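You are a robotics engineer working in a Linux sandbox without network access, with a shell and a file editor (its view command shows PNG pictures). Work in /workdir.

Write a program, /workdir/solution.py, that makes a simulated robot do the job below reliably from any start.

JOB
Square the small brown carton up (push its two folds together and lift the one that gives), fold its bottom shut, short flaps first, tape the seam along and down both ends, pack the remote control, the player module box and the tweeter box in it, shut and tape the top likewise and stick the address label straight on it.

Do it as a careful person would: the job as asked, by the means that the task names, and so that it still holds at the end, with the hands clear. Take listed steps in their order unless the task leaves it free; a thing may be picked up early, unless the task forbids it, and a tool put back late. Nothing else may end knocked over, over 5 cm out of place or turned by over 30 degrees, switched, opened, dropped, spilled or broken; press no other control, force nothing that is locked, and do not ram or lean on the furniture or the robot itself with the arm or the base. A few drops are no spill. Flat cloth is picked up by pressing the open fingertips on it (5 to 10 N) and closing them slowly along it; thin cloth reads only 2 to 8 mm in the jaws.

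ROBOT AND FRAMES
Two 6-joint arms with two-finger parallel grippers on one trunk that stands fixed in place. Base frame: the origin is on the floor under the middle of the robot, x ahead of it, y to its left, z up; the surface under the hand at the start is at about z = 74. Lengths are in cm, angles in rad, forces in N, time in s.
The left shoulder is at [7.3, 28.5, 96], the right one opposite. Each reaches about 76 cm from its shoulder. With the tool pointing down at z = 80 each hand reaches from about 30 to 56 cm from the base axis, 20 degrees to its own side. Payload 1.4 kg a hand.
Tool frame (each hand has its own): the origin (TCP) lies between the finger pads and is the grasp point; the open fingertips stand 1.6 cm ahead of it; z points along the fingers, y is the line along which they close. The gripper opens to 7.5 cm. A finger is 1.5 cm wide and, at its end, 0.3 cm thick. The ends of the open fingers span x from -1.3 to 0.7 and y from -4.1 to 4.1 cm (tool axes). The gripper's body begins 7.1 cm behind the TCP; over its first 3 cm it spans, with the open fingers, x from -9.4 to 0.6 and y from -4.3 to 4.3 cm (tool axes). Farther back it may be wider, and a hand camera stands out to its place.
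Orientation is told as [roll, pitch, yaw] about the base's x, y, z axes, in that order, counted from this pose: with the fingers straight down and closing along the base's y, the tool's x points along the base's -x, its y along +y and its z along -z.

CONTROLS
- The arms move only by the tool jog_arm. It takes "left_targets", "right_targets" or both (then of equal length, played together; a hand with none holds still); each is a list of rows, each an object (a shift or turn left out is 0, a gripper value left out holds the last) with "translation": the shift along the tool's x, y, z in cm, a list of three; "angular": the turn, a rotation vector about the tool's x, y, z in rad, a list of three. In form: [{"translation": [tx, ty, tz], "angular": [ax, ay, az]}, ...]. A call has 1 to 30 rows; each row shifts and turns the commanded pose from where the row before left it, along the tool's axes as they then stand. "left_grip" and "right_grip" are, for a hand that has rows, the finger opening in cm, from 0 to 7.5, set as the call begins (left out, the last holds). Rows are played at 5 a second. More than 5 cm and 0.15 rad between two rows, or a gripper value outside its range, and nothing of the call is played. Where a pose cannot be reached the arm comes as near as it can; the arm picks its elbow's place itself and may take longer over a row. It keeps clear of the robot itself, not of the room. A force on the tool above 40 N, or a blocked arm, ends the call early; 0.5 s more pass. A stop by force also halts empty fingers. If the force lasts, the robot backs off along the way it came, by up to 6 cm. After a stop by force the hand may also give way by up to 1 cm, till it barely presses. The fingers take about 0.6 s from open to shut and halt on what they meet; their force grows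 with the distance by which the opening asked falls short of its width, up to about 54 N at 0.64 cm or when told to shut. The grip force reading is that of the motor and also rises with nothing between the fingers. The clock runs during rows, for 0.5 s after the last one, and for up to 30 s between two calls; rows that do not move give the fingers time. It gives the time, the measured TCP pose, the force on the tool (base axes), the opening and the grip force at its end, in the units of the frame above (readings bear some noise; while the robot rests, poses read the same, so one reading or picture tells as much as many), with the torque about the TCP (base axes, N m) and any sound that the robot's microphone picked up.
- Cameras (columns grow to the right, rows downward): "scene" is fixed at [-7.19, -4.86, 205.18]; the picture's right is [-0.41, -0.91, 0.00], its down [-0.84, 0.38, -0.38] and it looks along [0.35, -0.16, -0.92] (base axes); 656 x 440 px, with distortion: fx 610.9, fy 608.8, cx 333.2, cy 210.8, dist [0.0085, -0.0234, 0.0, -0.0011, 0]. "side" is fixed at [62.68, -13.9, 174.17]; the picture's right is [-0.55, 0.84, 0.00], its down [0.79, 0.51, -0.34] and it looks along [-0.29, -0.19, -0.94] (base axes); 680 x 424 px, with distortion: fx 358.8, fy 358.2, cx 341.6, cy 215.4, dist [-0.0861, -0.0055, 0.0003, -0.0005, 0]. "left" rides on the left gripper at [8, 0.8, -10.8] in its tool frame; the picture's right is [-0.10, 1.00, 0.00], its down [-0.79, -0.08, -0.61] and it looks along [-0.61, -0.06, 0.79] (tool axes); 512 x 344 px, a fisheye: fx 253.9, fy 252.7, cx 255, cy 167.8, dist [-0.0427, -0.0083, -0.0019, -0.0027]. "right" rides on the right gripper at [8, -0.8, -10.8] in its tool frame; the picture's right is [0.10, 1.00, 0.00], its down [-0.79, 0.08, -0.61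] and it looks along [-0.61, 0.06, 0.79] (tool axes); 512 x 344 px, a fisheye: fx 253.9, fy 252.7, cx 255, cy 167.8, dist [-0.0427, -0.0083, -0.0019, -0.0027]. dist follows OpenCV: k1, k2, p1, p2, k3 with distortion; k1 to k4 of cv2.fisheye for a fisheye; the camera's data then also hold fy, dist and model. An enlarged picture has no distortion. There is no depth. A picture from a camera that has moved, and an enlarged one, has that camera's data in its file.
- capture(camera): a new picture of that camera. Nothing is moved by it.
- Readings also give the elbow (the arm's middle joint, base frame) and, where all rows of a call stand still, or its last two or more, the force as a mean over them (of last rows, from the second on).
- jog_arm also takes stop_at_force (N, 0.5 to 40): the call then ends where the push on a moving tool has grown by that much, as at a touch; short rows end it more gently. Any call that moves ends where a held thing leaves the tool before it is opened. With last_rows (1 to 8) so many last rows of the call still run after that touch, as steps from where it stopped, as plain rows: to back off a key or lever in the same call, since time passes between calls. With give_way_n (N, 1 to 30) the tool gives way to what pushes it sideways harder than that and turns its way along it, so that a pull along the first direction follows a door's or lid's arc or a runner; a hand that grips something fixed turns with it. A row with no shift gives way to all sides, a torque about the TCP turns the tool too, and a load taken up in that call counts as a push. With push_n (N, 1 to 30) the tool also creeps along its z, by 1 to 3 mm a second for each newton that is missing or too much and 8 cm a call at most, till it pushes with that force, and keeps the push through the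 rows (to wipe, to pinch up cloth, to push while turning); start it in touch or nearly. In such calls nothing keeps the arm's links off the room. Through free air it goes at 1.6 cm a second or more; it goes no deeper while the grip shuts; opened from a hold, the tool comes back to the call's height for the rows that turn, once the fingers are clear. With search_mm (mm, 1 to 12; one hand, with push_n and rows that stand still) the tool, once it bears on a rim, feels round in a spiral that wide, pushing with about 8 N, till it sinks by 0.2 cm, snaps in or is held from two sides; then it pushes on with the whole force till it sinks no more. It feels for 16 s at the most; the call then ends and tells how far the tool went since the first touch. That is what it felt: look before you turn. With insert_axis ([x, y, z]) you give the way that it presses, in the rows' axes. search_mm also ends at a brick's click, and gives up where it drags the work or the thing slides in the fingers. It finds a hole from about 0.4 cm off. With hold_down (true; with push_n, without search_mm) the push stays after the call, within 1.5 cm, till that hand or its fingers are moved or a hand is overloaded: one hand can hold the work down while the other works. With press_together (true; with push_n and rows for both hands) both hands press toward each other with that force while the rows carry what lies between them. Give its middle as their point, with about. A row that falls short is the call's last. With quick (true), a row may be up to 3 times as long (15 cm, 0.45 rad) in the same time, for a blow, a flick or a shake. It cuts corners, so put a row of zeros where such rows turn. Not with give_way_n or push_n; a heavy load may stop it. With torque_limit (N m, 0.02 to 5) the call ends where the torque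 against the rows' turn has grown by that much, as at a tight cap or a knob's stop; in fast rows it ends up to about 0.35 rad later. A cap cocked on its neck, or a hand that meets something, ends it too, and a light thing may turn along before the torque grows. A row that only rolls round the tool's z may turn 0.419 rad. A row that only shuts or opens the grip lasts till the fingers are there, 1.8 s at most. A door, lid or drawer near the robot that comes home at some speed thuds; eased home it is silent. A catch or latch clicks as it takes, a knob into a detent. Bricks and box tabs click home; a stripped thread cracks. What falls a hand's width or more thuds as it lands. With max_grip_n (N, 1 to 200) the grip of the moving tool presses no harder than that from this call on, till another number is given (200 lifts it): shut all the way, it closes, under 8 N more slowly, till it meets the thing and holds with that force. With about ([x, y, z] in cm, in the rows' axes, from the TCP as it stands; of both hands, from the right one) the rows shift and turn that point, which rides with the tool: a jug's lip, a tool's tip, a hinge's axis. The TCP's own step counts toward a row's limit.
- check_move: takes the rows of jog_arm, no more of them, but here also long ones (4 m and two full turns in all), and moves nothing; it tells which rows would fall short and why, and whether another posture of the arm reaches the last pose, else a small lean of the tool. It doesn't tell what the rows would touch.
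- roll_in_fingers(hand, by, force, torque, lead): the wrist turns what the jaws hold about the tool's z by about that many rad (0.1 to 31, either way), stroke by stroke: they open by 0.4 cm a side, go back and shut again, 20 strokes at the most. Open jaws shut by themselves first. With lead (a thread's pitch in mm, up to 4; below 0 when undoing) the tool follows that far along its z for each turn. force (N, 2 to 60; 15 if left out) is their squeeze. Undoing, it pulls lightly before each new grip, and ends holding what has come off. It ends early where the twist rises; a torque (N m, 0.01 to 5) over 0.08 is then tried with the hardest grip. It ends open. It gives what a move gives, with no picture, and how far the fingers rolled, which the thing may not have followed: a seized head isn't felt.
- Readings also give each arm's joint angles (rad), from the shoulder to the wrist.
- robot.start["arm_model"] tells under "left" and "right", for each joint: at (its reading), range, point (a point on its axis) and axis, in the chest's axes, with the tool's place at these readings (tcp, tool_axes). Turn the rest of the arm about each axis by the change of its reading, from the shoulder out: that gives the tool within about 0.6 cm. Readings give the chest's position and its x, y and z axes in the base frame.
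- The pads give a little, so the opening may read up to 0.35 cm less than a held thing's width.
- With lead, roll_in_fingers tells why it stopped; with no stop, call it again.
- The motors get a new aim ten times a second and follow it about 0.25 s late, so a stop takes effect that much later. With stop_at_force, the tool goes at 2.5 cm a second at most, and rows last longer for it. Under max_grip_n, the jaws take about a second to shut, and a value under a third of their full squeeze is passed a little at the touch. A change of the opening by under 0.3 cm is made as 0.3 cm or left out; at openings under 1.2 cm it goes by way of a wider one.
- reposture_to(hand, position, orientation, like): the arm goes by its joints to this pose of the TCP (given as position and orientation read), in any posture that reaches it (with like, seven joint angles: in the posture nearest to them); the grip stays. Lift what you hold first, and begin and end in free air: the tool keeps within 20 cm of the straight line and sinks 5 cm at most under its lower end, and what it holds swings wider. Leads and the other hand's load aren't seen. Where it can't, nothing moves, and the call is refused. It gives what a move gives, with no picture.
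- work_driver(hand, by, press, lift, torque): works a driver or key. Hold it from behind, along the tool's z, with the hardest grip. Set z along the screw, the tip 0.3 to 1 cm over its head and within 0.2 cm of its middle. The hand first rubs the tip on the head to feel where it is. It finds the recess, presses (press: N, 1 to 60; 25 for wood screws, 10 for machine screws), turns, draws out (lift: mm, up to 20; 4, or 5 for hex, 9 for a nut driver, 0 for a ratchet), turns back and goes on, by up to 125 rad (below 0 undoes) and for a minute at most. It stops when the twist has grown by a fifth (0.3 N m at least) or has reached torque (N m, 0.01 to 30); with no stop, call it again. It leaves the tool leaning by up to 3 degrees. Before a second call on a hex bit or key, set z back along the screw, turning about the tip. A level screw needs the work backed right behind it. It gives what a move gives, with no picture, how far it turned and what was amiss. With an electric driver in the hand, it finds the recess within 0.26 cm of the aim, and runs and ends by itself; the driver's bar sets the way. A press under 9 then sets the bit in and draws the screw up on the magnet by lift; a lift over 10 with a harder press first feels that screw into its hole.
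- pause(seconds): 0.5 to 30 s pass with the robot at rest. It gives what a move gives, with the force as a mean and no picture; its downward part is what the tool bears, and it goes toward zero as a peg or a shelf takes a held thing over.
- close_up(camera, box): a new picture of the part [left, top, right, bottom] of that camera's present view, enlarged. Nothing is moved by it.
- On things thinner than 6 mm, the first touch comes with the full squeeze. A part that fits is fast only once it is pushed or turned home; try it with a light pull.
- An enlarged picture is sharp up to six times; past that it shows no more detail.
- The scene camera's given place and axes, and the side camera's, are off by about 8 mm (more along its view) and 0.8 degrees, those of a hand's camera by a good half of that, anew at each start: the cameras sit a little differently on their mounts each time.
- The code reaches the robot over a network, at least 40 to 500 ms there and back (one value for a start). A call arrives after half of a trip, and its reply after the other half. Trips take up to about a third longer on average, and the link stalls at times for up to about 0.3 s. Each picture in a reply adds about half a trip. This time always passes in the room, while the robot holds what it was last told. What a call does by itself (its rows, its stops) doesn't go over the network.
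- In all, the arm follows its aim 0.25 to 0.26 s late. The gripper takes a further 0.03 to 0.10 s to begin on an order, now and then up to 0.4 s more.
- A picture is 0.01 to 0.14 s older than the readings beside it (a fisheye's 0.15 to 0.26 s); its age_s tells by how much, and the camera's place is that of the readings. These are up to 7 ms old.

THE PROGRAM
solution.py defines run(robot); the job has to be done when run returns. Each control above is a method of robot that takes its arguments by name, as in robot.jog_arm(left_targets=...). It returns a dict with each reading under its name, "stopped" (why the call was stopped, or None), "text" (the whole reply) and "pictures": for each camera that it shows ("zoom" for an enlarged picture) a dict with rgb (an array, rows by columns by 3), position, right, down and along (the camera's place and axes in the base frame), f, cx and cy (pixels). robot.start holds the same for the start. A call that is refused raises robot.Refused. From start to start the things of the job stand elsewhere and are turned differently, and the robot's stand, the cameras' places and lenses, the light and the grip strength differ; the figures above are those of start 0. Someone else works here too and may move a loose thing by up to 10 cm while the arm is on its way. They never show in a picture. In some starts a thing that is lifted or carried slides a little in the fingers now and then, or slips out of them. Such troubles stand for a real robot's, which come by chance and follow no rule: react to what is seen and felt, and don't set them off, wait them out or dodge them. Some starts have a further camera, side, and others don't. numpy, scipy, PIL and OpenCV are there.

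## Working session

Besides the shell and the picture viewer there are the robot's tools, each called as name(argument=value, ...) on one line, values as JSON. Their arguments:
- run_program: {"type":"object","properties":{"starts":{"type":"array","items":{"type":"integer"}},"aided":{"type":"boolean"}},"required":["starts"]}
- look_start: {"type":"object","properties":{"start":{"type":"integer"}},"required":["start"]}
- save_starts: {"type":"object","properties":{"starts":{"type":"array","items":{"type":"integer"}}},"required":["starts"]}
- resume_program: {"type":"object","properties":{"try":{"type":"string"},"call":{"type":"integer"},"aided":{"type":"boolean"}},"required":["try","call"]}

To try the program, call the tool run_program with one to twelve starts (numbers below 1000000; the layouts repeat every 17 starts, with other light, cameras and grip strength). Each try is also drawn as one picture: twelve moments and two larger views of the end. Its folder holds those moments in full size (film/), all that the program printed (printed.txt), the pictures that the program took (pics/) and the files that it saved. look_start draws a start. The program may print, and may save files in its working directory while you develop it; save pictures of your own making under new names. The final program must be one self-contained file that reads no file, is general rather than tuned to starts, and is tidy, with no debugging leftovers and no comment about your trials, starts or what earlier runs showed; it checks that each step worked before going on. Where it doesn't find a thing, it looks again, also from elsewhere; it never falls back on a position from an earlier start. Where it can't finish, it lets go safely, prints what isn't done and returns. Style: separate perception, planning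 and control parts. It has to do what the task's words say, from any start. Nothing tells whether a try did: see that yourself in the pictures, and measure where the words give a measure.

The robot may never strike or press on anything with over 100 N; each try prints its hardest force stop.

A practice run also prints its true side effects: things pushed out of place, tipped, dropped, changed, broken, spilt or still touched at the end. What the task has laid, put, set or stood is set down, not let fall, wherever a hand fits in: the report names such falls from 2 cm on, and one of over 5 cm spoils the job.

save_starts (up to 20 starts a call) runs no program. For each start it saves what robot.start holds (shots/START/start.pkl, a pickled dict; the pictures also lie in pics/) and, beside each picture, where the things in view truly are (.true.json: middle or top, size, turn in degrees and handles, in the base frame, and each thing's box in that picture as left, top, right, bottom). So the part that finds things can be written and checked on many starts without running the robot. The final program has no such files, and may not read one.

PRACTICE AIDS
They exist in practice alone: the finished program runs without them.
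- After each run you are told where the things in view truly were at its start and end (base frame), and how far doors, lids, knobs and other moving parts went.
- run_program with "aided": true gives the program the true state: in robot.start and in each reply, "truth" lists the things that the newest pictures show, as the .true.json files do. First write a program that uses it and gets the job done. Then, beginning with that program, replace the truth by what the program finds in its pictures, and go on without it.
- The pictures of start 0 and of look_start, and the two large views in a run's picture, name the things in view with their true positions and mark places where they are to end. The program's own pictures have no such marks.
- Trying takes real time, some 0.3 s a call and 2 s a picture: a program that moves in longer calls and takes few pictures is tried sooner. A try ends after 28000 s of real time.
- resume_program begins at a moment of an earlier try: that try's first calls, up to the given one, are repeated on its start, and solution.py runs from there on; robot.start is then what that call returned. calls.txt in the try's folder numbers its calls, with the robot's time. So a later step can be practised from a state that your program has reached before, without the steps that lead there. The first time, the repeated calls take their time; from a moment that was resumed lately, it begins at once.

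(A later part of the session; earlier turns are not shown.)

```bash
cd /workdir && cat src/d1_planning.py src/d2_plans.py
```

```text
# =============================================================================
# Planning: hand postures, and clear ways between them
# =============================================================================

AMPLE = 3.
# The nearer a part of the finger is to its tip, the closer it may come to things.
FINGER_SLACK = np.repeat([9, 3, 1.7, 1.7, .7, .7, .5, .3], 2)
NO_SLACK = np.zeros(0)
JOINT_LEVERS = np.array([40., 40, 35, 30, 30, 25])


class Trouble(Exception):
    """Something cannot be done, or did not go as planned."""


@dataclass
class Aim:
    """A tool pose, and the force and torque that the tool is to exert there."""
    pose: np.ndarray
    wrench: np.ndarray = field(default_factory=lambda: np.zeros(6))


def pushing(pose, force, point=TIP):
    return Aim(pose, wrench_at(pose, point, force))


def as_aims(way):
    return [aim if isinstance(aim, Aim) else Aim(aim) for aim in way]


class Ways:
    """Alternative ways for a hand to do something, as named stages of stacked aims or bare poses.

    Besides the room, the arm has to avoid some parts of the thing that it works on.
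    The swept points are those that this thing passes through.
    """

    def __init__(self, opening, liking, avoid=Boxes(), swept=None, load=None, slack=FINGER_SLACK, **stages):
        self.opening, self.avoid, self.swept, self.load, self.slack = opening, avoid, swept, load, slack
        self.stages = {name: as_aims(way) for name, way in stages.items()}
        self.poses = np.stack(np.broadcast_arrays(*(aim.pose for way in self.stages.values() for aim in way)), 1)
        self.liking = np.broadcast_to(liking, len(self.poses))

    def stage(self, name, number):
        count = len(self.poses)
        return [Aim(np.broadcast_to(aim.pose, (count, 4, 4))[number], np.broadcast_to(aim.wrench, (count, 6))[number])
                for aim in self.stages[name]]


def chosen(ways, numbers):
    """For each stage of the ways with these numbers, each hand's aims."""
    return {name: {hand: ways[hand].stage(name, number) for hand, number in numbers.items()}
            for name in next(iter(ways.values())).stages}


def clearances(balls, obstacles, others=None, slack=NO_SLACK):
    """How far each ball of an arm stays from the table, the robot, the obstacles and other balls."""
    gaps = (obstacles + TRUNK + TABLE).gap(balls[..., :3]) - balls[..., 3]
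    if others is not None:
        gaps = np.minimum(gaps, ball_gaps(balls, others))
    gaps[..., :len(slack)] += slack
    gaps[..., UPPER_ARM] += [0, 3, 9]
    loose = np.r_[:HAND_BALLS, UPPER_ARM.stop:balls.shape[-2]]
    gaps[..., loose] = np.minimum(gaps[..., loose], ball_gaps(balls[..., loose, :], balls[..., UPPER_ARM, :]) + 1)
    return gaps


def rate(arm, ways, obstacles, others):
    """The ways within reach, best first: their numbers, their least room and the arm's balls."""
    joints, room = arm.solve(ways.poses)
    room = np.minimum(room.min(1), AMPLE)
    if ways.swept is not None:
        room = np.minimum(room, (obstacles + TRUNK).gap(ways.swept).min(-1))
    numbers = np.argsort(-worth(room) - ways.liking)[:np.clip(np.sum(room > -.5), 10, 300)]
    balls = arm.balls(joints[numbers], ways.opening, ways.load)
    room = np.minimum(room[numbers], clearances(balls, obstacles + ways.avoid, others, ways.slack).min((1, 2)))
    order = np.argsort(-worth(room) - ways.liking[numbers])[:16]
    return numbers[order], room[order], balls[order]


def worth(room):
    """Room is worth the more the scarcer it is."""
    return room + 4 * np.minimum(room, .7)


def choose(calibration, ways, obstacles, others=None):
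    """The number of the best way for each hand, and the least room that these leave."""
    rated = {hand: rate(calibration.arm(hand), options, obstacles, others) for hand, options in ways.items()}
    if len(rated) == 1:
        (hand, (numbers, room, _)), = rated.items()
        return {hand: numbers[0]}, room[0]
    (left, left_room, left_balls), (right, right_room, right_balls) = rated[LEFT], rated[RIGHT]
    gaps = ball_gaps(left_balls[:, None], right_balls[None])
    gaps[..., :len(FINGER_SLACK)] += np.minimum(FINGER_SLACK, 1.5)
    room = np.minimum(np.minimum(left_room[:, None], right_room), gaps.min((2, 3)) - .5)
    i, j = peak(worth(room) + ways[LEFT].liking[left, None] + ways[RIGHT].liking[right])
    return {LEFT: left[i], RIGHT: right[j]}, room[i, j]


def stride(first, last):
    """About how far an arm's parts move between two sets of joint angles."""
    return norm((last - first) * JOINT_LEVERS)


def detours(arm, first, last):
    """Joint angles to pass through where the straight way is blocked."""
    ends = arm.pose(np.array([first, last]))
    up, back = grid([0, 4, 9, 15, 22], [0, 5, 10])
    raised, room = arm.solve((shift(z=up) @ ends[:, None] @ shift(z=-back)).reshape(-1, 4, 4))
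    chance = np.random.default_rng(0)
    between = first + chance.random((110, 1)) * (last - first)
    between += [0, -.25, -.1, 0, 0, 0] + chance.normal(size=(110, 6)) * np.linspace(.15, .7, 110)[:, None]
    return np.clip(np.concatenate([raised[room > -7], between]), JOINT_LOW + .08, JOINT_HIGH - .08)


def route(arm, first, last, opening, load, obstacles, others):
    """The corners of a clear way from one set of joint angles to another, or None."""
    def gaps(joints):
        return clearances(arm.balls(joints, opening, load), obstacles, others)

    def clear(joints, margin):
        eased = end_gaps + (.1 * stride(ends, joints[:, None]) - .5)[..., None]
        return np.all(gaps(joints) > np.minimum(eased.min(1), margin), 1)

    def passable(a, b, margin):
        return clear(np.linspace(a, b, int(stride(a, b) / 2) + 3), margin).all()

    ends = np.array([first, last])
    end_gaps = gaps(ends)
    if passable(first, last, 2.5):
        return ends
    for margin in (2.5, 1.2):
        nodes = np.concatenate([ends, detours(arm, first, last)])
        nodes = nodes[clear(nodes, margin)]
        costs = stride(nodes[:, None], nodes) + 6
        proven = set()
        for _ in range(400):
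            before = dijkstra(costs, indices=1, return_predecessors=True)[1]
            if before[0] < 0:
                break
            way = [0]
            while way[-1] != 1:
                way.append(before[way[-1]])
            for a, b in set(zip(way, way[1:])) - proven:
                if not passable(nodes[a], nodes[b], margin):
                    costs[a, b] = costs[b, a] = 0
                    break
                proven.add((a, b))
            else:
                return nodes[way]
    return None


def viewing(target, ranges, slopes, bearings, rolls):
    """Tool poses that hold the hand's camera on a target, from all these places."""
    far, slope, bearing, roll = grid(ranges, slopes, bearings, rolls)
    return (at(target) @ posture(bearing, QUARTER - slope) @ shift(z=-far) @ turn(Z, roll)
            @ turn(Y, -np.arcsin(GAZE[0])) @ at(-Calibration.LENS))


def in_step(routes):
    """The routes with corners added, so that all take equally many steps."""
    lengths = {hand: np.r_[0, np.cumsum(stride(way[:-1], way[1:]) + 1e-6)] for hand, way in routes.items()}
    shares = np.unique(np.concatenate([length / length[-1] for length in lengths.values()]))
    return {hand: np.transpose([np.interp(shares * lengths[hand][-1], lengths[hand], angles) for angles in way.T])
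            for hand, way in routes.items()}


# =============================================================================
# Planning: what the hands do to the carton
# =============================================================================

def raised(pose, height):
    return shift(z=height) @ pose


def passing(points, first, poses):
    """Where points of a thing come to lie as it is moved from its first pose through others."""
    return np.concatenate([apply((pose @ inverse(first))[..., None, :, :], points) for pose in poses], -2)


def dragging(carton, goal, hands=HANDS):
    """A fingertip of each hand presses on the flat carton and slides it. One alone cannot turn it."""
    feet = blend(carton.foot, goal, [0, .33, .67, 1])
    along, across, tilt, lean = grid([0, 5, 9, 13], [-8, 0, 8], span(0, .75, .25), [0, .35])
    liking = -abs(along - 10 * (len(hands) - 1)) / 6 - abs(across) / 14 - tilt - lean
    ways = {}
    for hand in hands:
        postures = posture(bearing(hand, origin(goal)), tilt, SIDE[hand] * lean)
        poses = [touch(apply(foot, vec(SIDE[hand] * along, across, 1)), Z, postures) for foot in feet]
        ways[hand] = Ways(0, liking, ready=[raised(poses[0], 6)], press=[poses[0]],
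                          drag=[pushing(pose, -6 * Z) for pose in poses], leave=[poses[-1], raised(poses[-1], 5)])
    return ways


def lower_wall(carton):
    """The middle of the long wall that a lying carton rests on."""
    return carton.foot @ shift(-WIDTH / 2 * np.cos(carton.shear))


def squeezing(carton, higher=0.):
    """The fingertips push the two folds together, and the right one lifts its fold as it gives.

    A push opens the tube only between its two layers. So each hand leans outward and
    stands on the table with one finger, which puts the other one's edge at that height.
    """
    frame, lean, yaw = lower_wall(carton), .62, span(-.6, .6, .3)
    ways = {}
    for hand, side in SIDE.items():
        def fold(angle):
            return vec(side * LENGTH / 2, 0, CARD) + (side > 0) * WIDTH * vec(np.cos(angle), 0, np.sin(angle))

        def aim(angle, force=0., down=0., off=vec()):
            pose = frame @ tip_at(fold(angle) + off * [side, 1, 1], posture(QUARTER + yaw, 0, side * lean), edge)
            return pushing(pose, rotate(frame, -side * force * vec(np.cos(.41 * angle), 0, np.sin(.41 * angle)) - down * Z), edge)

        opening = max((fold(FLAT)[2] + higher) / np.sin(lean) - 2 * TIP_HALF[1], 0)
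        edge, rest = TIP + side * (opening / 2 + TIP_HALF[1]) * Y, 2. * (side < 0)
        ways[hand] = Ways(opening, -abs(yaw), ready=[aim(FLAT, off=vec(2, 0, 4))],
                          lower=[aim(FLAT, off=1.6 * X), aim(FLAT, down=4, off=1.6 * X)],
                          pinch=[aim(FLAT, 3, 4), aim(FLAT, 10, 4), aim(.17, 10, rest)],
                          squeeze=[aim(.17, 17, rest)], strain=[aim(.17, 25, rest)],
                          lift=[aim(*step, rest) for step in ((.22, 17), (.34, 15), (.52, 12), (.78, 8), (1.05, 5), (1.35, 4))],
                          leave=[aim(1.2), aim(.55), aim(.5, off=vec(2, 0, 2))])
    return ways


def bending(carton):
    """The right jaws straddle the upper right corner and bend the tube past square, by as much as it springs back.

    The left fingers keep it from sliding until the pressure from above does.
    """
    frame = lower_wall(carton)
    tilt, lean = grid(span(-.3, .6, .1), [-.1, 0, .1])
    opening = 4.5

    def corner(angle, force=vec(), off=vec()):
        point = vec(10 + 11.8 * np.cos(angle) + .5 * np.sin(angle), 0, .3 + 11.8 * np.sin(angle) - .3 * np.cos(angle))
        postures = posture(QUARTER, tilt, lean + np.arcsin(2.2 * np.sin(max(angle, QUARTER)) / opening))
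        return pushing(frame @ tip_at(point + off, postures, TIP - opening / 2 * Y), rotate(frame, force))

    def stop(off=vec(), force=vec()):
        return pushing(frame @ tip_at(vec(-10.4, 0, .4) + off, posture(QUARTER, tilt, lean - .6)), rotate(frame, force))

    start, liking = carton.shear, -abs(tilt - .1) - 8 * abs(lean)
    held, away = stop(force=vec(2, 0, -1)), stop(vec(-8, 0, 13))
    return {LEFT: Ways(0, liking, ready=[stop(vec(-2, 0, 3))], lower=[stop(vec(-1.2))], push=[held] * 4,
                       clear=[stop(vec(-2.5, 0, 1.5)), away], bend=[away] * 2, leave=[away] * 3),
            RIGHT: Ways(opening, liking, ready=[corner(start, off=vec(3.5, 0, 4))], lower=[corner(start, off=vec(2.5, 0, .5))],
                        push=[corner(angle, -2 * X, .7 * Z) for angle in np.linspace(start + .1, 1.71, 4)],
                        clear=[corner(1.75, vec(-2, 0, -6))] * 2, bend=[corner(angle, vec(-1, 0, -5)) for angle in (2.05, 2.42)],
                        leave=[corner(2.05), corner(1.55), corner(1.5, off=vec(2, 0, 4))])}


def clasp(side, reach, tilt, lean, swivel):
    """Tool poses, in a frame across the carton, with the fingertips on the wall at this side."""
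    return touch(side * reach * X, side * X, posture(QUARTER, tilt, side * lean) @ turn(Z, swivel))


def turning_over(carton, goal, shares, clearance):
    """Poses of the carton's middle as its near side goes up, with its lowest edge just above the table."""
    poses = blend(carton.foot, goal, shares) @ turn(X, -QUARTER * np.array(shares))
    rims = passing(carton.boxes().rim_points(), carton.middle, [poses])
    return raised(poses, TABLE_Z + np.array(clearance) - rims[..., 2].min(1))


def raising(carton, goal):
    """The left hand takes the lying carton by its upper near flap and stands it on its far edge.

    From there it tips upright with the flap loose between the jaws.
    """
    short = .3
    on_edge, upright = goal @ shift(y=WIDTH / 2) @ turn(X, [short - QUARTER, -QUARTER]) @ shift(0, -carton.rolled().height, -WIDTH / 2)
    middles = [*turning_over(carton, goal @ shift(y=-4), [.15, .35, .55], 1), raised(on_edge, 1), on_edge]
    along, slant, slope = grid(span(-3, 6, 1.5), span(.45, 1.05, .15), [.1, .25, .4])

    def grip(middle, pitch=0.):
        pose = inverse(carton.middle) @ carton.hinges()[FAR] @ shift(along, 0, FLAP - 1.4) @ posture(np.pi, slant)
        return middle @ at(origin(pose)) @ turn(X, pitch) @ attitude(pose)

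    first, last = grip(carton.middle, -slope), grip(upright, short)
    ready = at(rotate(carton.foot, vec(0, -5, .5))) @ first
    body = place_balls(first, np.vstack([GRIPPER_BALLS, FINGER_BALLS[4:] * [1, -1, 1, 1] - [0, 2, 0, 0],
                                         FINGER_BALLS[4:] + [0, 2, 0, 0]]))
    crowded = np.maximum(1.2 + body[..., 3] - carton.boxes().gap(body[..., :3]), 0).max(1)
    return {LEFT: Ways(4, -.1 * abs(along) - 5 * slope - slant - 8 * crowded,
                       swept=passing(carton.boxes().rim_points(), carton.middle, middles), ready=[ready], reach=[first],
                       swing=[grip(middle) for middle in middles], settle=[last], leave=[raised(last @ shift(z=-4), 3)])}


def tipping(carton, goal):
    """The upright carton is lifted between two fingertips, by its near side so that it swings over, and laid down."""
    pivot = shift(0, -4, -1)
    middles = turning_over(carton, goal, [0, .45, .75, 1, 1], [0, .5, 1.5, 5, 0])
    swept = passing(carton.boxes().rim_points(), carton.middle, middles[1:])
    first, *swing, last = at(origin(middles @ pivot)) @ turn(Z, heading(middles))
    tilt, amount, lean, swivel = grid(span(.45, 1.2, .15), [1.05, 1.25, 1.45], [.55, .75, .95], [-.4, 0, .4])
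    ways = {}
    for hand, side in SIDE.items():
        def hold(frame, swung, force=6., up=.45, off=0.):
            pose = frame @ clasp(side, LENGTH / 2 + CARD + off, tilt - swung * amount, lean, swivel)
            return pushing(pose, rotate(frame, vec(-side * force, 0, up)))

        ways[hand] = Ways(0, 2 * amount - lean, swept=swept,
                          ready=[hold(first, 0, 0, 0, 2.5)], pinch=[hold(first, 0, 0, 0), hold(first, 0)],
                          swing=[hold(frame, swung) for frame, swung in zip(swing, (.45, .75, 1))],
                          lower=[hold(raised(last, 2), 1), hold(last, 1, up=-1.5)],
                          leave=[hold(last, 1, 0, 0), hold(last, 1, 0, 0, 2.5)])
    return ways


def sliding(carton, goal, quarters):
    """Between two fingertips, on the walls so many quarter turns from its ends, the carton is slid and turned."""
    feet = blend(carton.foot, goal, span(0, 1, 1 / 6))
    reach = (WIDTH if quarters % 2 else LENGTH) / 2 + CARD
    frames = feet @ shift(z=carton.height + 1) @ turn(Z, quarters * QUARTER)
    swept = passing(carton.boxes().rim_points(), carton.foot, feet[1:])
    tilt, lean, swivel = grid([-.3, 0, .3], [.25, .5], span(-1.6, 1.6, .4))
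    ways = {}
    for hand, side in SIDE.items():
        on, off = clasp(side, reach, tilt, lean, swivel), clasp(side, reach + 2.2, tilt, lean, swivel)
        fingers = place_balls(frames[0] @ on, np.vstack([FINGER_BALLS[3:], GRIPPER_BALLS]))
        crowded = np.maximum(.8 + fingers[..., 3] - carton.boxes().gap(fingers[..., :3]), 0).max(1)
        ways[hand] = Ways(0, 2 * lean - abs(tilt) - .4 * abs(swivel) - 5 * crowded, swept=swept,
                          ready=[frames[0] @ off], pinch=[frames[0] @ on],
                          slide=[pushing(frame @ on, rotate(frame, -4.5 * side * X)) for frame in frames],
                          leave=[frames[-1] @ on, frames[-1] @ off])
    return ways


def on_flap(carton, flap, angle, postures, place, force=0., point=TIP):
    """A fingertip on a flap at this angle. Its place is along the hinge, off the flap's face, and up the flap."""
    face = carton.hinges()[flap] @ turn(X, -angle)
    normal = rotate(face, -Y)
    pose = touch(apply(face, place * [1, -1, 1]) + CARD / 2 * normal, normal, attitude(carton.foot) @ postures, point)
    return pushing(pose, -force * normal, point)


def tucking(carton):
    """Each hand folds a short flap in. The two open fingers of the right one then hold both down."""
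    tilt, lean, swivel = grid(span(0, .5, .1), [.5, .7], [-.4, 0, .4])
    avoid = carton.boxes().without(4 + LEFT_END, 4 + RIGHT_END)
    folds = (0, 0), (.45, 3), (.9, 4), (1.35, 4.5), (1.7, 5), (2.05, 5)

    def left(angle, force=0., off=0., radius=4.3):
        return on_flap(carton, LEFT_END, angle, posture(QUARTER, tilt, -lean) @ turn(Z, swivel), vec(1.5, off, radius), force)

    def right(angle, force=0., off=0., radius=4.3):
        return on_flap(carton, RIGHT_END, angle, posture(QUARTER, tilt * .6), vec(-1.5, off, radius), force, TIP - 3.9 * Y)

    holding = carton.top @ touch(vec(0, .2, -CARD - .2), Z, posture(QUARTER, tilt * .6))
    slack = np.r_[FINGER_SLACK + 1.7, [2.] * 9]
    return {LEFT: Ways(0, -abs(tilt - .2) - abs(lean - .7) - abs(swivel), avoid, slack=slack,
                       ready=[left(0, off=2, radius=8)], lower=[left(0, off=1.5)], fold=[left(*fold) for fold in folds],
                       hold=[left(2.05, 5, radius=3.6)] * 2, leave=[left(1.5, radius=3.3), left(1.5, off=4, radius=1)]),
            RIGHT: Ways(WIDE_OPEN, -4 * abs(tilt - .3), avoid, slack=slack,
                        ready=[right(0, off=2.5, radius=9)], lower=[right(0, off=1.5)], fold=[right(*fold) for fold in folds],
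                        hold=[right(1.55, 2, radius=5), pushing(holding, -2.5 * Z)], leave=[pushing(holding, -7 * Z)] * 2)}


def creasing(carton):
    """The left hand pinches the near flap's corner from the side and turns the flap in over the short ones."""
    lean, flip = grid(span(1.2, 1.6, .1), [0, np.pi])

    def corner(angle, back=0.):
        return carton.hinges()[NEAR] @ turn(X, -angle) @ shift(-8.6, 0, 5.2) @ posture(0, lean) @ turn(Z, flip) @ shift(z=-back)

    start = carton.flaps[NEAR]
    return {LEFT: Ways(4.5, -lean, ready=[corner(start, 5.5)], reach=[corner(start)],
                       start=[corner(angle) for angle in (.26, .52, .78)], finish=[corner(1.02)],
                       back=[corner(.8), corner(.58)], leave=[corner(.58, 5)])}


def closing_far(carton):
    """The right fingertips push the far flap flat."""
    yaw, tilt, lean = grid(span(.7, 2.3, .4), span(-.5, .3, .2), span(.3, .9, .2))
    postures = posture(yaw, tilt, lean)
    start = carton.flaps[FAR]
    avoid = carton.boxes().without(4 + FAR, 4 + LEFT_END, 4 + RIGHT_END)

    def far(angle, force=0., off=0.):
        return on_flap(carton, FAR, angle, postures, vec(-1.5, off, 5.), force)

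    fingers = place_balls(far(.3).pose, np.vstack([FINGER_BALLS[3:], GRIPPER_BALLS]))
    crowded = np.maximum(fingers[..., 3] - carton.folded({FAR: .3}).boxes().gap(fingers[..., :3]), 0).max(1)
    return {RIGHT: Ways(0, -abs(lean - .6) - 2 * tilt - 2 * crowded, avoid, ready=[far(start, off=2.5)],
                        fold=[far(start), far(.45, 4.5), far(.85, 5.5), far(1.25, 6), far(QUARTER + .04, 8)])}


def pressing(carton):
    """The left hand pushes the near flap flat with one finger, and holds the lid shut with one on either flap."""
    tilt, yaw = grid(span(.5, .9, .1), [-.2, 0, .2])
    opening, postures = 4., posture(yaw, tilt)
    finger, start = TIP - (opening / 2 + .15) * Y, min(carton.flaps[NEAR], QUARTER)
    shut = carton.top @ touch(vec(-3.6, 0, 0), Z, postures)

    def near(share, force=0., off=0.):
        return on_flap(carton, NEAR, start + share * (QUARTER - start), postures, vec(-3.6, off, 5.), force, finger)

    return {LEFT: Ways(opening, -3 * abs(tilt - .8) - 3 * abs(yaw), ready=[raised(near(0, off=1.5).pose, 3)],
                       lower=[near(0, off=1.2)], fold=[near(0), near(.4, 5), near(.7, 6.5), near(1, 8)],
                       press=[pushing(shut, -19 * Z)], leave=[shut, raised(shut, 3) @ shift(z=-6)])}


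GUN_TILT = .3


def gun_grip(tilt):
    """The tool's pose in the frame of the gun, on the handle and with the camera toward the roller."""
    return shift(-3.9, HANDLE_Y, -.6) @ posture(np.pi, -tilt)


def taping(carton, grip):
    """The roller runs up the right end wall, over the edge and along the seam past its middle. Lifting it cuts the tape."""
    upright, trailing = grid(span(1.4, 1.9, .1), span(.9, 1.9, .2))
    wall, roller = LENGTH / 2 + CARD + ROLLER_RADIUS, apply(inverse(grip), ROLLER)

    def gun(along, height, force=vec(), share=0.):
        pose = carton.top @ shift(along, 0, height) @ turn(Y, upright + share * (trailing - upright)) @ turn(X, QUARTER)
        return pushing(pose @ at(-ROLLER) @ grip, rotate(carton.foot, force), roller)

    down = vec(-1.5, 0, -11)
    return {RIGHT: Ways(HANDLE_WIDTH, -3 * abs(upright - 1.5) - abs(trailing - 1.3), carton.boxes(),
                        ready=[gun(wall + 3, -6)], touch=[gun(wall, -6), gun(wall, -6, -6.5 * X)],
                        climb=[gun(wall, -1.8, vec(-6.5, 0, 1)), gun(wall - .3, -1, -2 * X), gun(wall - .3, 1, vec(-2, 0, 2)),
                               gun(9.5, 2.3, vec(-1, 0, 1)), gun(7.5, 2.3, -X)],
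                        press=[gun(7.5, ROLLER_RADIUS, down), gun(4, ROLLER_RADIUS, down)],
                        roll=[gun(-4, ROLLER_RADIUS, down, 1)],
                        cut=[gun(-4, ROLLER_RADIUS, -X, 1), gun(-4.5, 11, share=1)])}


# =============================================================================
# Planning: what the hands do to the other things
# =============================================================================

def taking_gun(place):
    """The right hand lifts the gun by its handle."""
    tilt = GUN_TILT + span(-.1, .1, .1)
    grips = place @ GUN_LYING @ gun_grip(tilt)
    return {RIGHT: Ways(5, -5 * abs(tilt - GUN_TILT), ready=[raised(grips, 7)], lower=[grips], lift=[raised(grips, 8)])}


def shifting_gun(place, goal):
    """The right hand slides and turns the gun on the table by the knob on its hub."""
    yaw, tilt = grid(span(-3, 3, .4), [0, .15, .3])
    feet = blend(place, goal, span(0, 1, .2))
    poses = [foot @ GUN_LYING @ touch(HUB, Z, posture(yaw, tilt)) for foot in feet]
    swept = passing(bulk('tape gun', place).rim_points() * [1, 1, 0] + TABLE_Z * Z, place, feet[1:])
    return {RIGHT: Ways(5, -3 * tilt, swept=swept, ready=[raised(poses[0], 6)], lower=[poses[0], pushing(poses[0], -3 * Z)],
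                        slide=[pushing(pose, -Z) for pose in poses], leave=[raised(poses[-1], 5)])}


def goods_grip(name, yaw=0., tilt=0., lean=0., short=0.):
    """The tool's pose, in the frame of a thing's foot, that holds it across its width, so far short of its middle."""
    return turn(Z, yaw) @ touch(vec(-short, 0, max(GOODS[name][0][2] - 2, .3) + 2 * abs(lean)), Z, posture(0, tilt, lean), TIP * Z)


def taking(name, liking, grips, **later):
    return Ways(min(GOODS[name][0][1] + 2.4, WIDE_OPEN), liking, slack=np.minimum(FINGER_SLACK, 2) + .5,
                ready=[raised(grips, 3) @ shift(z=-4)], lower=[grips], lift=[raised(grips, 4) @ shift(z=-2)], **later)


def grasping(hand, name, place):
    """The hand takes a thing from straight above."""
    return {hand: taking(name, 0, place @ goods_grip(name, symmetries(name)))}


def carrying(hand, name, place, goal):
    """The hand takes a thing, at a slant if need be, and sets it down elsewhere."""
    yaw, tilt, lean, short, end = grid(symmetries(name), span(-.2, 1, .15), [-.15, 0, .15], [0, GOODS[name][0][0] / 4], [0, np.pi])
    grips, drops = place @ goods_grip(name, yaw, tilt, lean, short), goal @ goods_grip(name, yaw + end, tilt, lean, short)
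    return {hand: taking(name, -abs(tilt) - 8 * abs(lean) - .3 * short, grips, arrive=[raised(drops, 4) @ shift(z=-2)],
                         set_down=[raised(drops, 1), pushing(drops, -Z)], leave=[raised(drops, 3) @ shift(z=-3)])}


# Where each thing's foot goes in the carton, in the order of packing.
BERTHS = {'tweeter box': vec(0, -2.9, 0), 'player module box': vec(0, 2.7, 0), 'remote control': vec(0, 2.7, 2.8)}


def stowing(hand, name, carton):
    """The hand lowers a thing into the open carton. It only just fits, lengthwise, so its sloping side goes nearer the wall."""
    flip = np.array([0, np.pi])
    berth = carton.foot @ at(BERTHS[name] + 2 * CARD * Z) @ turn(Z, flip) @ shift(1) @ goods_grip(name)
    above = raised(berth, 18.5 - BERTHS[name][2])
    return {hand: Ways(GOODS[name][0][1], 0, ready=[above], lower=[berth, pushing(berth, -2 * Z)], leave=[above])}


def label_grip(slope, roll, skew):
    """The tool's pose, in the label's frame, with the jaws above and below its free end."""
    return shift(-4.6) @ posture(skew, QUARTER - slope) @ turn(Z, roll)


def peeling(hand, place):
    """The hand pinches the label's free end and draws it off the feeder."""
    slope, roll, skew = grid(span(.25, .55, .1), [-QUARTER, QUARTER], span(-.4, .4, .2))

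    def grip(back=0., up=0.):
        return place @ shift(-back, 0, LABEL_Z + .6 + up) @ label_grip(slope, roll, skew)

    return {hand: Ways(3, -5 * abs(slope - .45) - 5 * abs(skew), ready=[grip(5, 1)], reach=[grip()], peel=[grip(8), grip(9, 3)])}


def labelling(hand, carton, end, half):
    """One hand lays the label along one half of the lid, from this end, and the other one dabs it down."""
    label = carton.top @ shift(y=3.4 * half) @ turn(Z, np.pi * (end > 0))
    slope, roll = grid([.4, .5, .6], [-QUARTER, QUARTER])
    lay = label @ shift(z=1 + 1.6 * np.sin(slope)) @ label_grip(slope, roll)
    away = lay @ shift(z=-5)
    yaw, tilt, lean = grid(span(-1.2, 1.2, .4), [0, .3, .6], span(-.6, .6, .3))
    dab = touch(apply(label, 2 * X), Z, posture(bearing(OTHER[hand], origin(label)) + yaw, tilt, lean))
    return {hand: Ways(0, -5 * abs(slope - .5), ready=[raised(lay, 5)], lay=[lay], press=[lay] * 2, free=[away], leave=[raised(away, 3)]),
            OTHER[hand]: Ways(0, -abs(yaw) / 2 - tilt - abs(lean), ready=[raised(dab, 11)], lay=[raised(dab, 4)],
                              press=[dab, pushing(dab, -5 * Z)], free=[pushing(dab, -5 * Z)], leave=[raised(dab, 4)])}
```

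```bash
cd /workdir && cat src/d3_places.py src/e_control.py
```

```text
# =============================================================================
# Planning: where on the table to work
# =============================================================================

SHUT = (QUARTER,) * 4
OPEN = (0.,) * 4
ENOUGH = 2.2
LAID_DOWN = shift(y=3)


def best_place(calibration, candidates, likings, plans, obstacles, enough=ENOUGH):
    """The candidate with the best sum of its liking and of the least room that the plans for it leave."""
    best = -np.inf, None, None
    for number in np.argsort(-likings)[:400]:
        room = enough
        for ways in plans(candidates[number]):
            if worth(room) + likings[number] <= best[0]:
                break
            room = min(room, choose(calibration, ways, obstacles)[1])
        if worth(room) + likings[number] > best[0]:
            best = worth(room) + likings[number], candidates[number], room
    if best[1] is None or best[2] < -1.5:
        raise Trouble('there is no place with enough room')
    return best[1]


def work_zone(spot):
    """The part of the table that the carton and the hands need at the work spot."""
    return standing(spot @ shift(y=1), vec(33, 29, 20))


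def squaring_zone(carton, goal):
    zone = standing(goal, vec(44, 10, 20))
    for foot in blend(carton.foot, goal, [.33, .67, 1]):
        zone += standing(foot, vec(35, 24.5, 20))
    return zone


def in_the_way(world, zone):
    return [name for name in GOODS if name in world.places and zone.gap(bulk(name, world.places[name]).rim_points()).min() < .1]


def work_spot(calibration, world):
    """Where both hands can turn, shut and tape the carton."""
    def plans(spot):
        upended = Carton(*planar(spot), upright=True, flaps=SHUT + OPEN)
        yield tipping(upended, spot @ LAID_DOWN)
        yield raising(upended.rolled().placed(spot @ LAID_DOWN), spot)
        for shut in (replace(upended, flaps=SHUT + SHUT), upended):
            yield taping(shut, gun_grip(GUN_TILT))
            yield creasing(shut.folded({NEAR: 0}))
            yield tucking(shut.folded(dict(enumerate(OPEN))))
            yield closing_far(shut.folded({FAR: 0}))
            yield sliding(shut, spot @ turn(Z, .8), 0)

    x, y, yaw = grid(span(28, 44, 2), span(-24, 0, 2), np.radians(span(-105, -80, 5)))
    spots, obstacles = on_table(x, y, yaw), world.obstacles('carton', *GOODS)
    rims = apply(spots[:, None], ring(12.5, 13, vec()) + Z)
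    inset = world.inset(rims).min(1)
    fits = (inset > 0) & (obstacles.gap(rims).min(1) > 1)
    likings = .2 * np.minimum(inset, 5) - .04 * abs(x - 39) - .02 * abs(y + 12) - 2 * abs(yaw + 1.62)
    likings = likings[fits] - [.3 * len(in_the_way(world, work_zone(spot))) for spot in spots[fits]]
    return best_place(calibration, spots[fits], likings, plans, obstacles)


def squaring_spot(calibration, world, spot):
    """Where the flat carton is to lie so that both its folds are in reach, and the work spot is near."""
    carton = world.carton

    def plans(goal):
        yield squeezing(carton.placed(goal))
        yield raising(replace(carton, shear=QUARTER).placed(goal @ shift(-WIDTH / 2)), spot)
        yield bending(replace(carton, shear=.6).placed(goal @ shift(-1.2)))

    along, across, yaw = grid(span(-8, 14, 2), span(-6, 8, 2), np.radians(span(-40, 10, 10)))
    goals, obstacles = spot @ turn(Z, yaw) @ shift(along, across), world.obstacles('carton', *GOODS)
    rims = np.array([passing(carton.boxes().rim_points(), carton.foot, blend(carton.foot, goal, [1, .67, .33])) for goal in goals])
    fits = (world.inset(rims).min(1) > -3) & (obstacles.gap(rims).min(1) > 1)
    likings = -.04 * np.hypot(along - 7, across) - 1.2 * abs(yaw)
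    likings = likings[fits] - [.3 * len(in_the_way(world, squaring_zone(carton, goal) + work_zone(spot))) for goal in goals[fits]]
    return best_place(calibration, goals[fits], likings, plans, obstacles)


def siding(calibration, world, name, zone, upright):
    """A hand that can move a thing out of a zone, and a place for it; if so asked, one to take it from straight above."""
    place, size, obstacles = world.places[name], GOODS[name][0], world.obstacles(name)
    rooms = {hand: choose(calibration, carrying(hand, name, place, place), obstacles)[1] for hand in HANDS}
    hands = [hand for hand in HANDS if rooms[hand] >= min(max(rooms.values()), 1)]

    def plans(choice):
        yield carrying(choice[0], name, place, choice[1])
        if upright:
            yield grasping(choice[0], name, choice[1])

    goals = on_table(*grid(span(21, 69, 3), span(-54, 42, 3), span(0, 2.6, .52)))
    rims = apply(goals[:, None], patch(*size[:2])[::5] + Z)
    room = np.minimum(np.minimum(obstacles.gap(rims), world.inset(rims) - 1), zone.gap(rims) + 1.5).min(1)
    goals, room = goals[room > 2], room[room > 2]
    likings = np.concatenate([.5 * np.minimum(room, 5) - .01 * distance(place, goals)[0]
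                              - .1 * abs(norm((origin(goals) - SHOULDER[hand])[:, :2]) - 40) for hand in hands])
    return best_place(calibration, list(product(hands, goals)), likings, plans, obstacles, min(max(rooms.values()), ENOUGH))


def gun_stand(calibration, world, zone):
    """Where the gun can lie, near its place, so that the hand can take it the way that taping needs."""
    place = world.places['tape gun']

    def plans(goal):
        yield taking_gun(goal)
        yield shifting_gun(place, goal)

    x, y, yaw = grid(span(-8, 16, 4), span(-16, 4, 4), span(-2, 2, .25))
    goals = shift(x, y) @ place @ at(HUB) @ turn(Z, yaw) @ at(-HUB)
    rims, obstacles = passing(bulk('tape gun', place).rim_points(), place, [goals]), world.obstacles('tape gun')
    fits = np.minimum((obstacles + zone + TRUNK).gap(rims), world.inset(rims)).min(1) > 1
    likings = -.04 * np.hypot(x, y) - .4 * abs(yaw) - .5 * (np.hypot(x, y) + abs(yaw) > 0)
    return best_place(calibration, goals[fits], likings[fits], plans, obstacles)


# =============================================================================
# Control
# =============================================================================

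ROW_SHIFT, ROW_TURN = 4.4, .132
# Friction keeps a joint this far behind its command.
JOINT_LAG = .004


@dataclass
class Load:
    """A thing in a hand: its pose in the tool's frame, and in its own its balls and centre of weight."""
    pose: np.ndarray
    shape: np.ndarray
    weight: float = 0.
    balance: np.ndarray = field(default_factory=vec)

    @property
    def balls(self):
        return place_balls(self.pose, self.shape)


class Arms:
    """Moves the hands to true poses. The joints are springs, so a force is a command beyond the pose."""

    def __init__(self, robot, calibration):
        self.robot, self.calibration = robot, calibration
        self.readings = robot.start
        self.commands = {hand: read_pose(robot.start, hand) for hand in HANDS}
        self.aims = {hand: Aim(self.commands[hand]) for hand in HANDS}
        self.lags = {hand: np.zeros(6) for hand in HANDS}
        self.loads = {}
        self.sounds = []

    def joints(self, hand):
        return read_joints(self.readings, hand)

    def pose(self, hand):
        joints, wrench = self.joints(hand), self.aims[hand].wrench + self._weight(hand, self.aims[hand].pose)
        return self.calibration.arm(hand).pose(joints - FLEX * deflection(hand, joints, wrench))

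    def miss(self, hand, point=TIP):
        """Where a point of the tool is, from where it is aimed."""
        return apply(self.pose(hand), point) - apply(self.aims[hand].pose, point)

    def opening(self, hand):
        return self.readings[hand + '_grip_width']

    def load_balls(self, hand):
        return self.loads[hand].balls if hand in self.loads else None

    def balls(self, hand):
        return self.calibration.arm(hand).balls(self.joints(hand), self.opening(hand), self.load_balls(hand))

    def force(self, hand, point=TIP):
        """The force that a point of the tool exerts, judged by how far the joints trail their command."""
        read, pose = self.joints(hand), read_pose(self.readings, hand)
        trail = solve_joints(hand, self.commands[hand])[0] - self._resting_command(hand)
        per_newton = deflection(hand, read, wrench_at(pose, point, np.eye(3)))
        weights = np.sqrt(JOINT_STIFFNESS)
        return np.linalg.lstsq((per_newton * weights).T, trail * weights, rcond=None)[0]

    def move(self, ways, pace=1., grips=None, **options):
        """Take each hand in straight lines through its aims (or bare poses), both hands in step."""
        count = max(len(way) for way in ways.values())
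        corners = {}
        for hand, way in ways.items():
            aims = as_aims(way)
            corners[hand] = [self.aims[hand]] + aims + aims[-1:] * (count - len(aims))
        poses, wrenches = {hand: [] for hand in ways}, {hand: [] for hand in ways}
        for index in range(count):
            pieces = int(max(self._rows(aims[index].pose, aims[index + 1].pose) for aims in corners.values()) * 1.05) + 1
            shares = np.arange(1, pieces + 1) / pieces
            for hand, aims in corners.items():
                first, last = aims[index:index + 2]
                poses[hand].extend(blend(first.pose, last.pose, shares))
                wrenches[hand].extend(first.wrench + shares[:, None] * (last.wrench - first.wrench))
        self.aims.update({hand: aims[-1] for hand, aims in corners.items()})
        self._play({hand: self._command_joints(hand, np.array(poses[hand]), np.array(wrenches[hand])) for hand in ways},
                   pace, grips, options)

    def follow(self, routes, pace=1., grips=None):
        """Take the hands through free air by way of these joint angles."""
        poses = {hand: self.calibration.arm(hand).pose(joints) for hand, joints in routes.items()}
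        self.aims.update({hand: Aim(way[-1]) for hand, way in poses.items()})
        self._play({hand: self._command_joints(hand, way, np.zeros(6)) for hand, way in poses.items()}, pace, grips, {})
        self.trim(*routes)

    def grip(self, openings, force=200):
        """Set the jaws, and wait until they are there."""
        self.move({hand: [self.aims[hand]] * 3 for hand in openings}, grips=openings, max_grip_n=force)

    def trim(self, *hands):
        """In free air a hand rests close to its command, which keeps the record of that from drifting."""
        for hand in hands:
            resting = tool_pose(hand, self._resting_command(hand))
            apart, turned = distance(self.commands[hand], resting)
            self.commands[hand] = blend(self.commands[hand], resting, .6 if apart < 1 and turned < .05 else 1.)

    def _resting_command(self, hand):
        read = self.joints(hand)
        return read + self.lags[hand] + deflection(hand, read, self._weight(hand, self.aims[hand].pose))

    @staticmethod
    def _rows(first, last):
        apart, turned = distance(first, last)
        return np.maximum(apart / ROW_SHIFT, turned / ROW_TURN)

    def _weight(self, hand, pose):
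        load = self.loads.get(hand)
        return np.zeros(6) if load is None else wrench_at(pose, apply(load.pose, load.balance), load.weight * Z)

    def _command_joints(self, hand, poses, wrenches):
        """Where a joint would pass its limit, the tool gives up its direction and keeps its tip in place."""
        arm, tips = self.calibration.arm(hand), apply(poses, TIP)
        for _ in range(6):
            joints = arm.solve(poses)[0]
            lead = (1 + FLEX) * deflection(hand, joints, wrenches + self._weight(hand, poses))
            commanded = np.clip(joints + lead, JOINT_LOW + [.02, .02, .3, .02, .02, .02], JOINT_HIGH - .02)
            if np.allclose(commanded, joints + lead):
                break
            poses = tip_at(tips, attitude(arm.pose(commanded - lead)))
        last = solve_joints(hand, self.commands[hand])[0] - self.lags[hand]
        for joints, step in zip(commanded, np.diff(commanded, axis=0, prepend=[last])):
            self.lags[hand] = np.clip(self.lags[hand] + step, -JOINT_LAG, JOINT_LAG)
            joints += self.lags[hand]
        return commanded

    def _play(self, paths, pace, grips, options):
        """Cut ways through commanded joint angles into rows, and play them."""
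        paths = {hand: np.vstack([solve_joints(hand, self.commands[hand])[0], path]) for hand, path in paths.items()}
        fine = [tool_pose(hand, np.linspace(path[:-1], path[1:], 9)) for hand, path in paths.items()]
        counts = np.max([8 * self._rows(poses[:-1], poses[1:]).max(0) for poses in fine], 0) // pace + 1
        poses = {hand: tool_pose(hand, np.concatenate([np.linspace(a, b, int(count) + 1)[1:]
                                                       for a, b, count in zip(path, path[1:], counts)]))
                 for hand, path in paths.items()}
        for start in range(0, int(counts.sum()), 30):
            arguments = {hand + '_grip': float(np.clip(opening, 0, WIDE_OPEN)) for hand, opening in (grips or {}).items()}
            for hand, way in poses.items():
                way = np.concatenate([[self.commands[hand]], way[start:start + 30]])
                self.commands[hand] = way[-1]
                arguments[hand + '_targets'] = [{'translation': origin(row).tolist(), 'angular': rotation_vector(row).tolist()}
                                                for row in inverse(way[:-1]) @ way[1:]]
            try:
                self.readings = self.robot.jog_arm(**arguments, **options)
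                stopped = self.readings['stopped']
            except self.robot.Refused as refusal:
                stopped = str(refusal)
            self.sounds += [line for line in self.readings['text'].splitlines() if line.startswith('heard')]
            if stopped:
                for hand in poses:
                    self.commands[hand], self.aims[hand] = read_pose(self.readings, hand), Aim(self.pose(hand))
                raise Trouble(f'a move was stopped ({stopped})')
```

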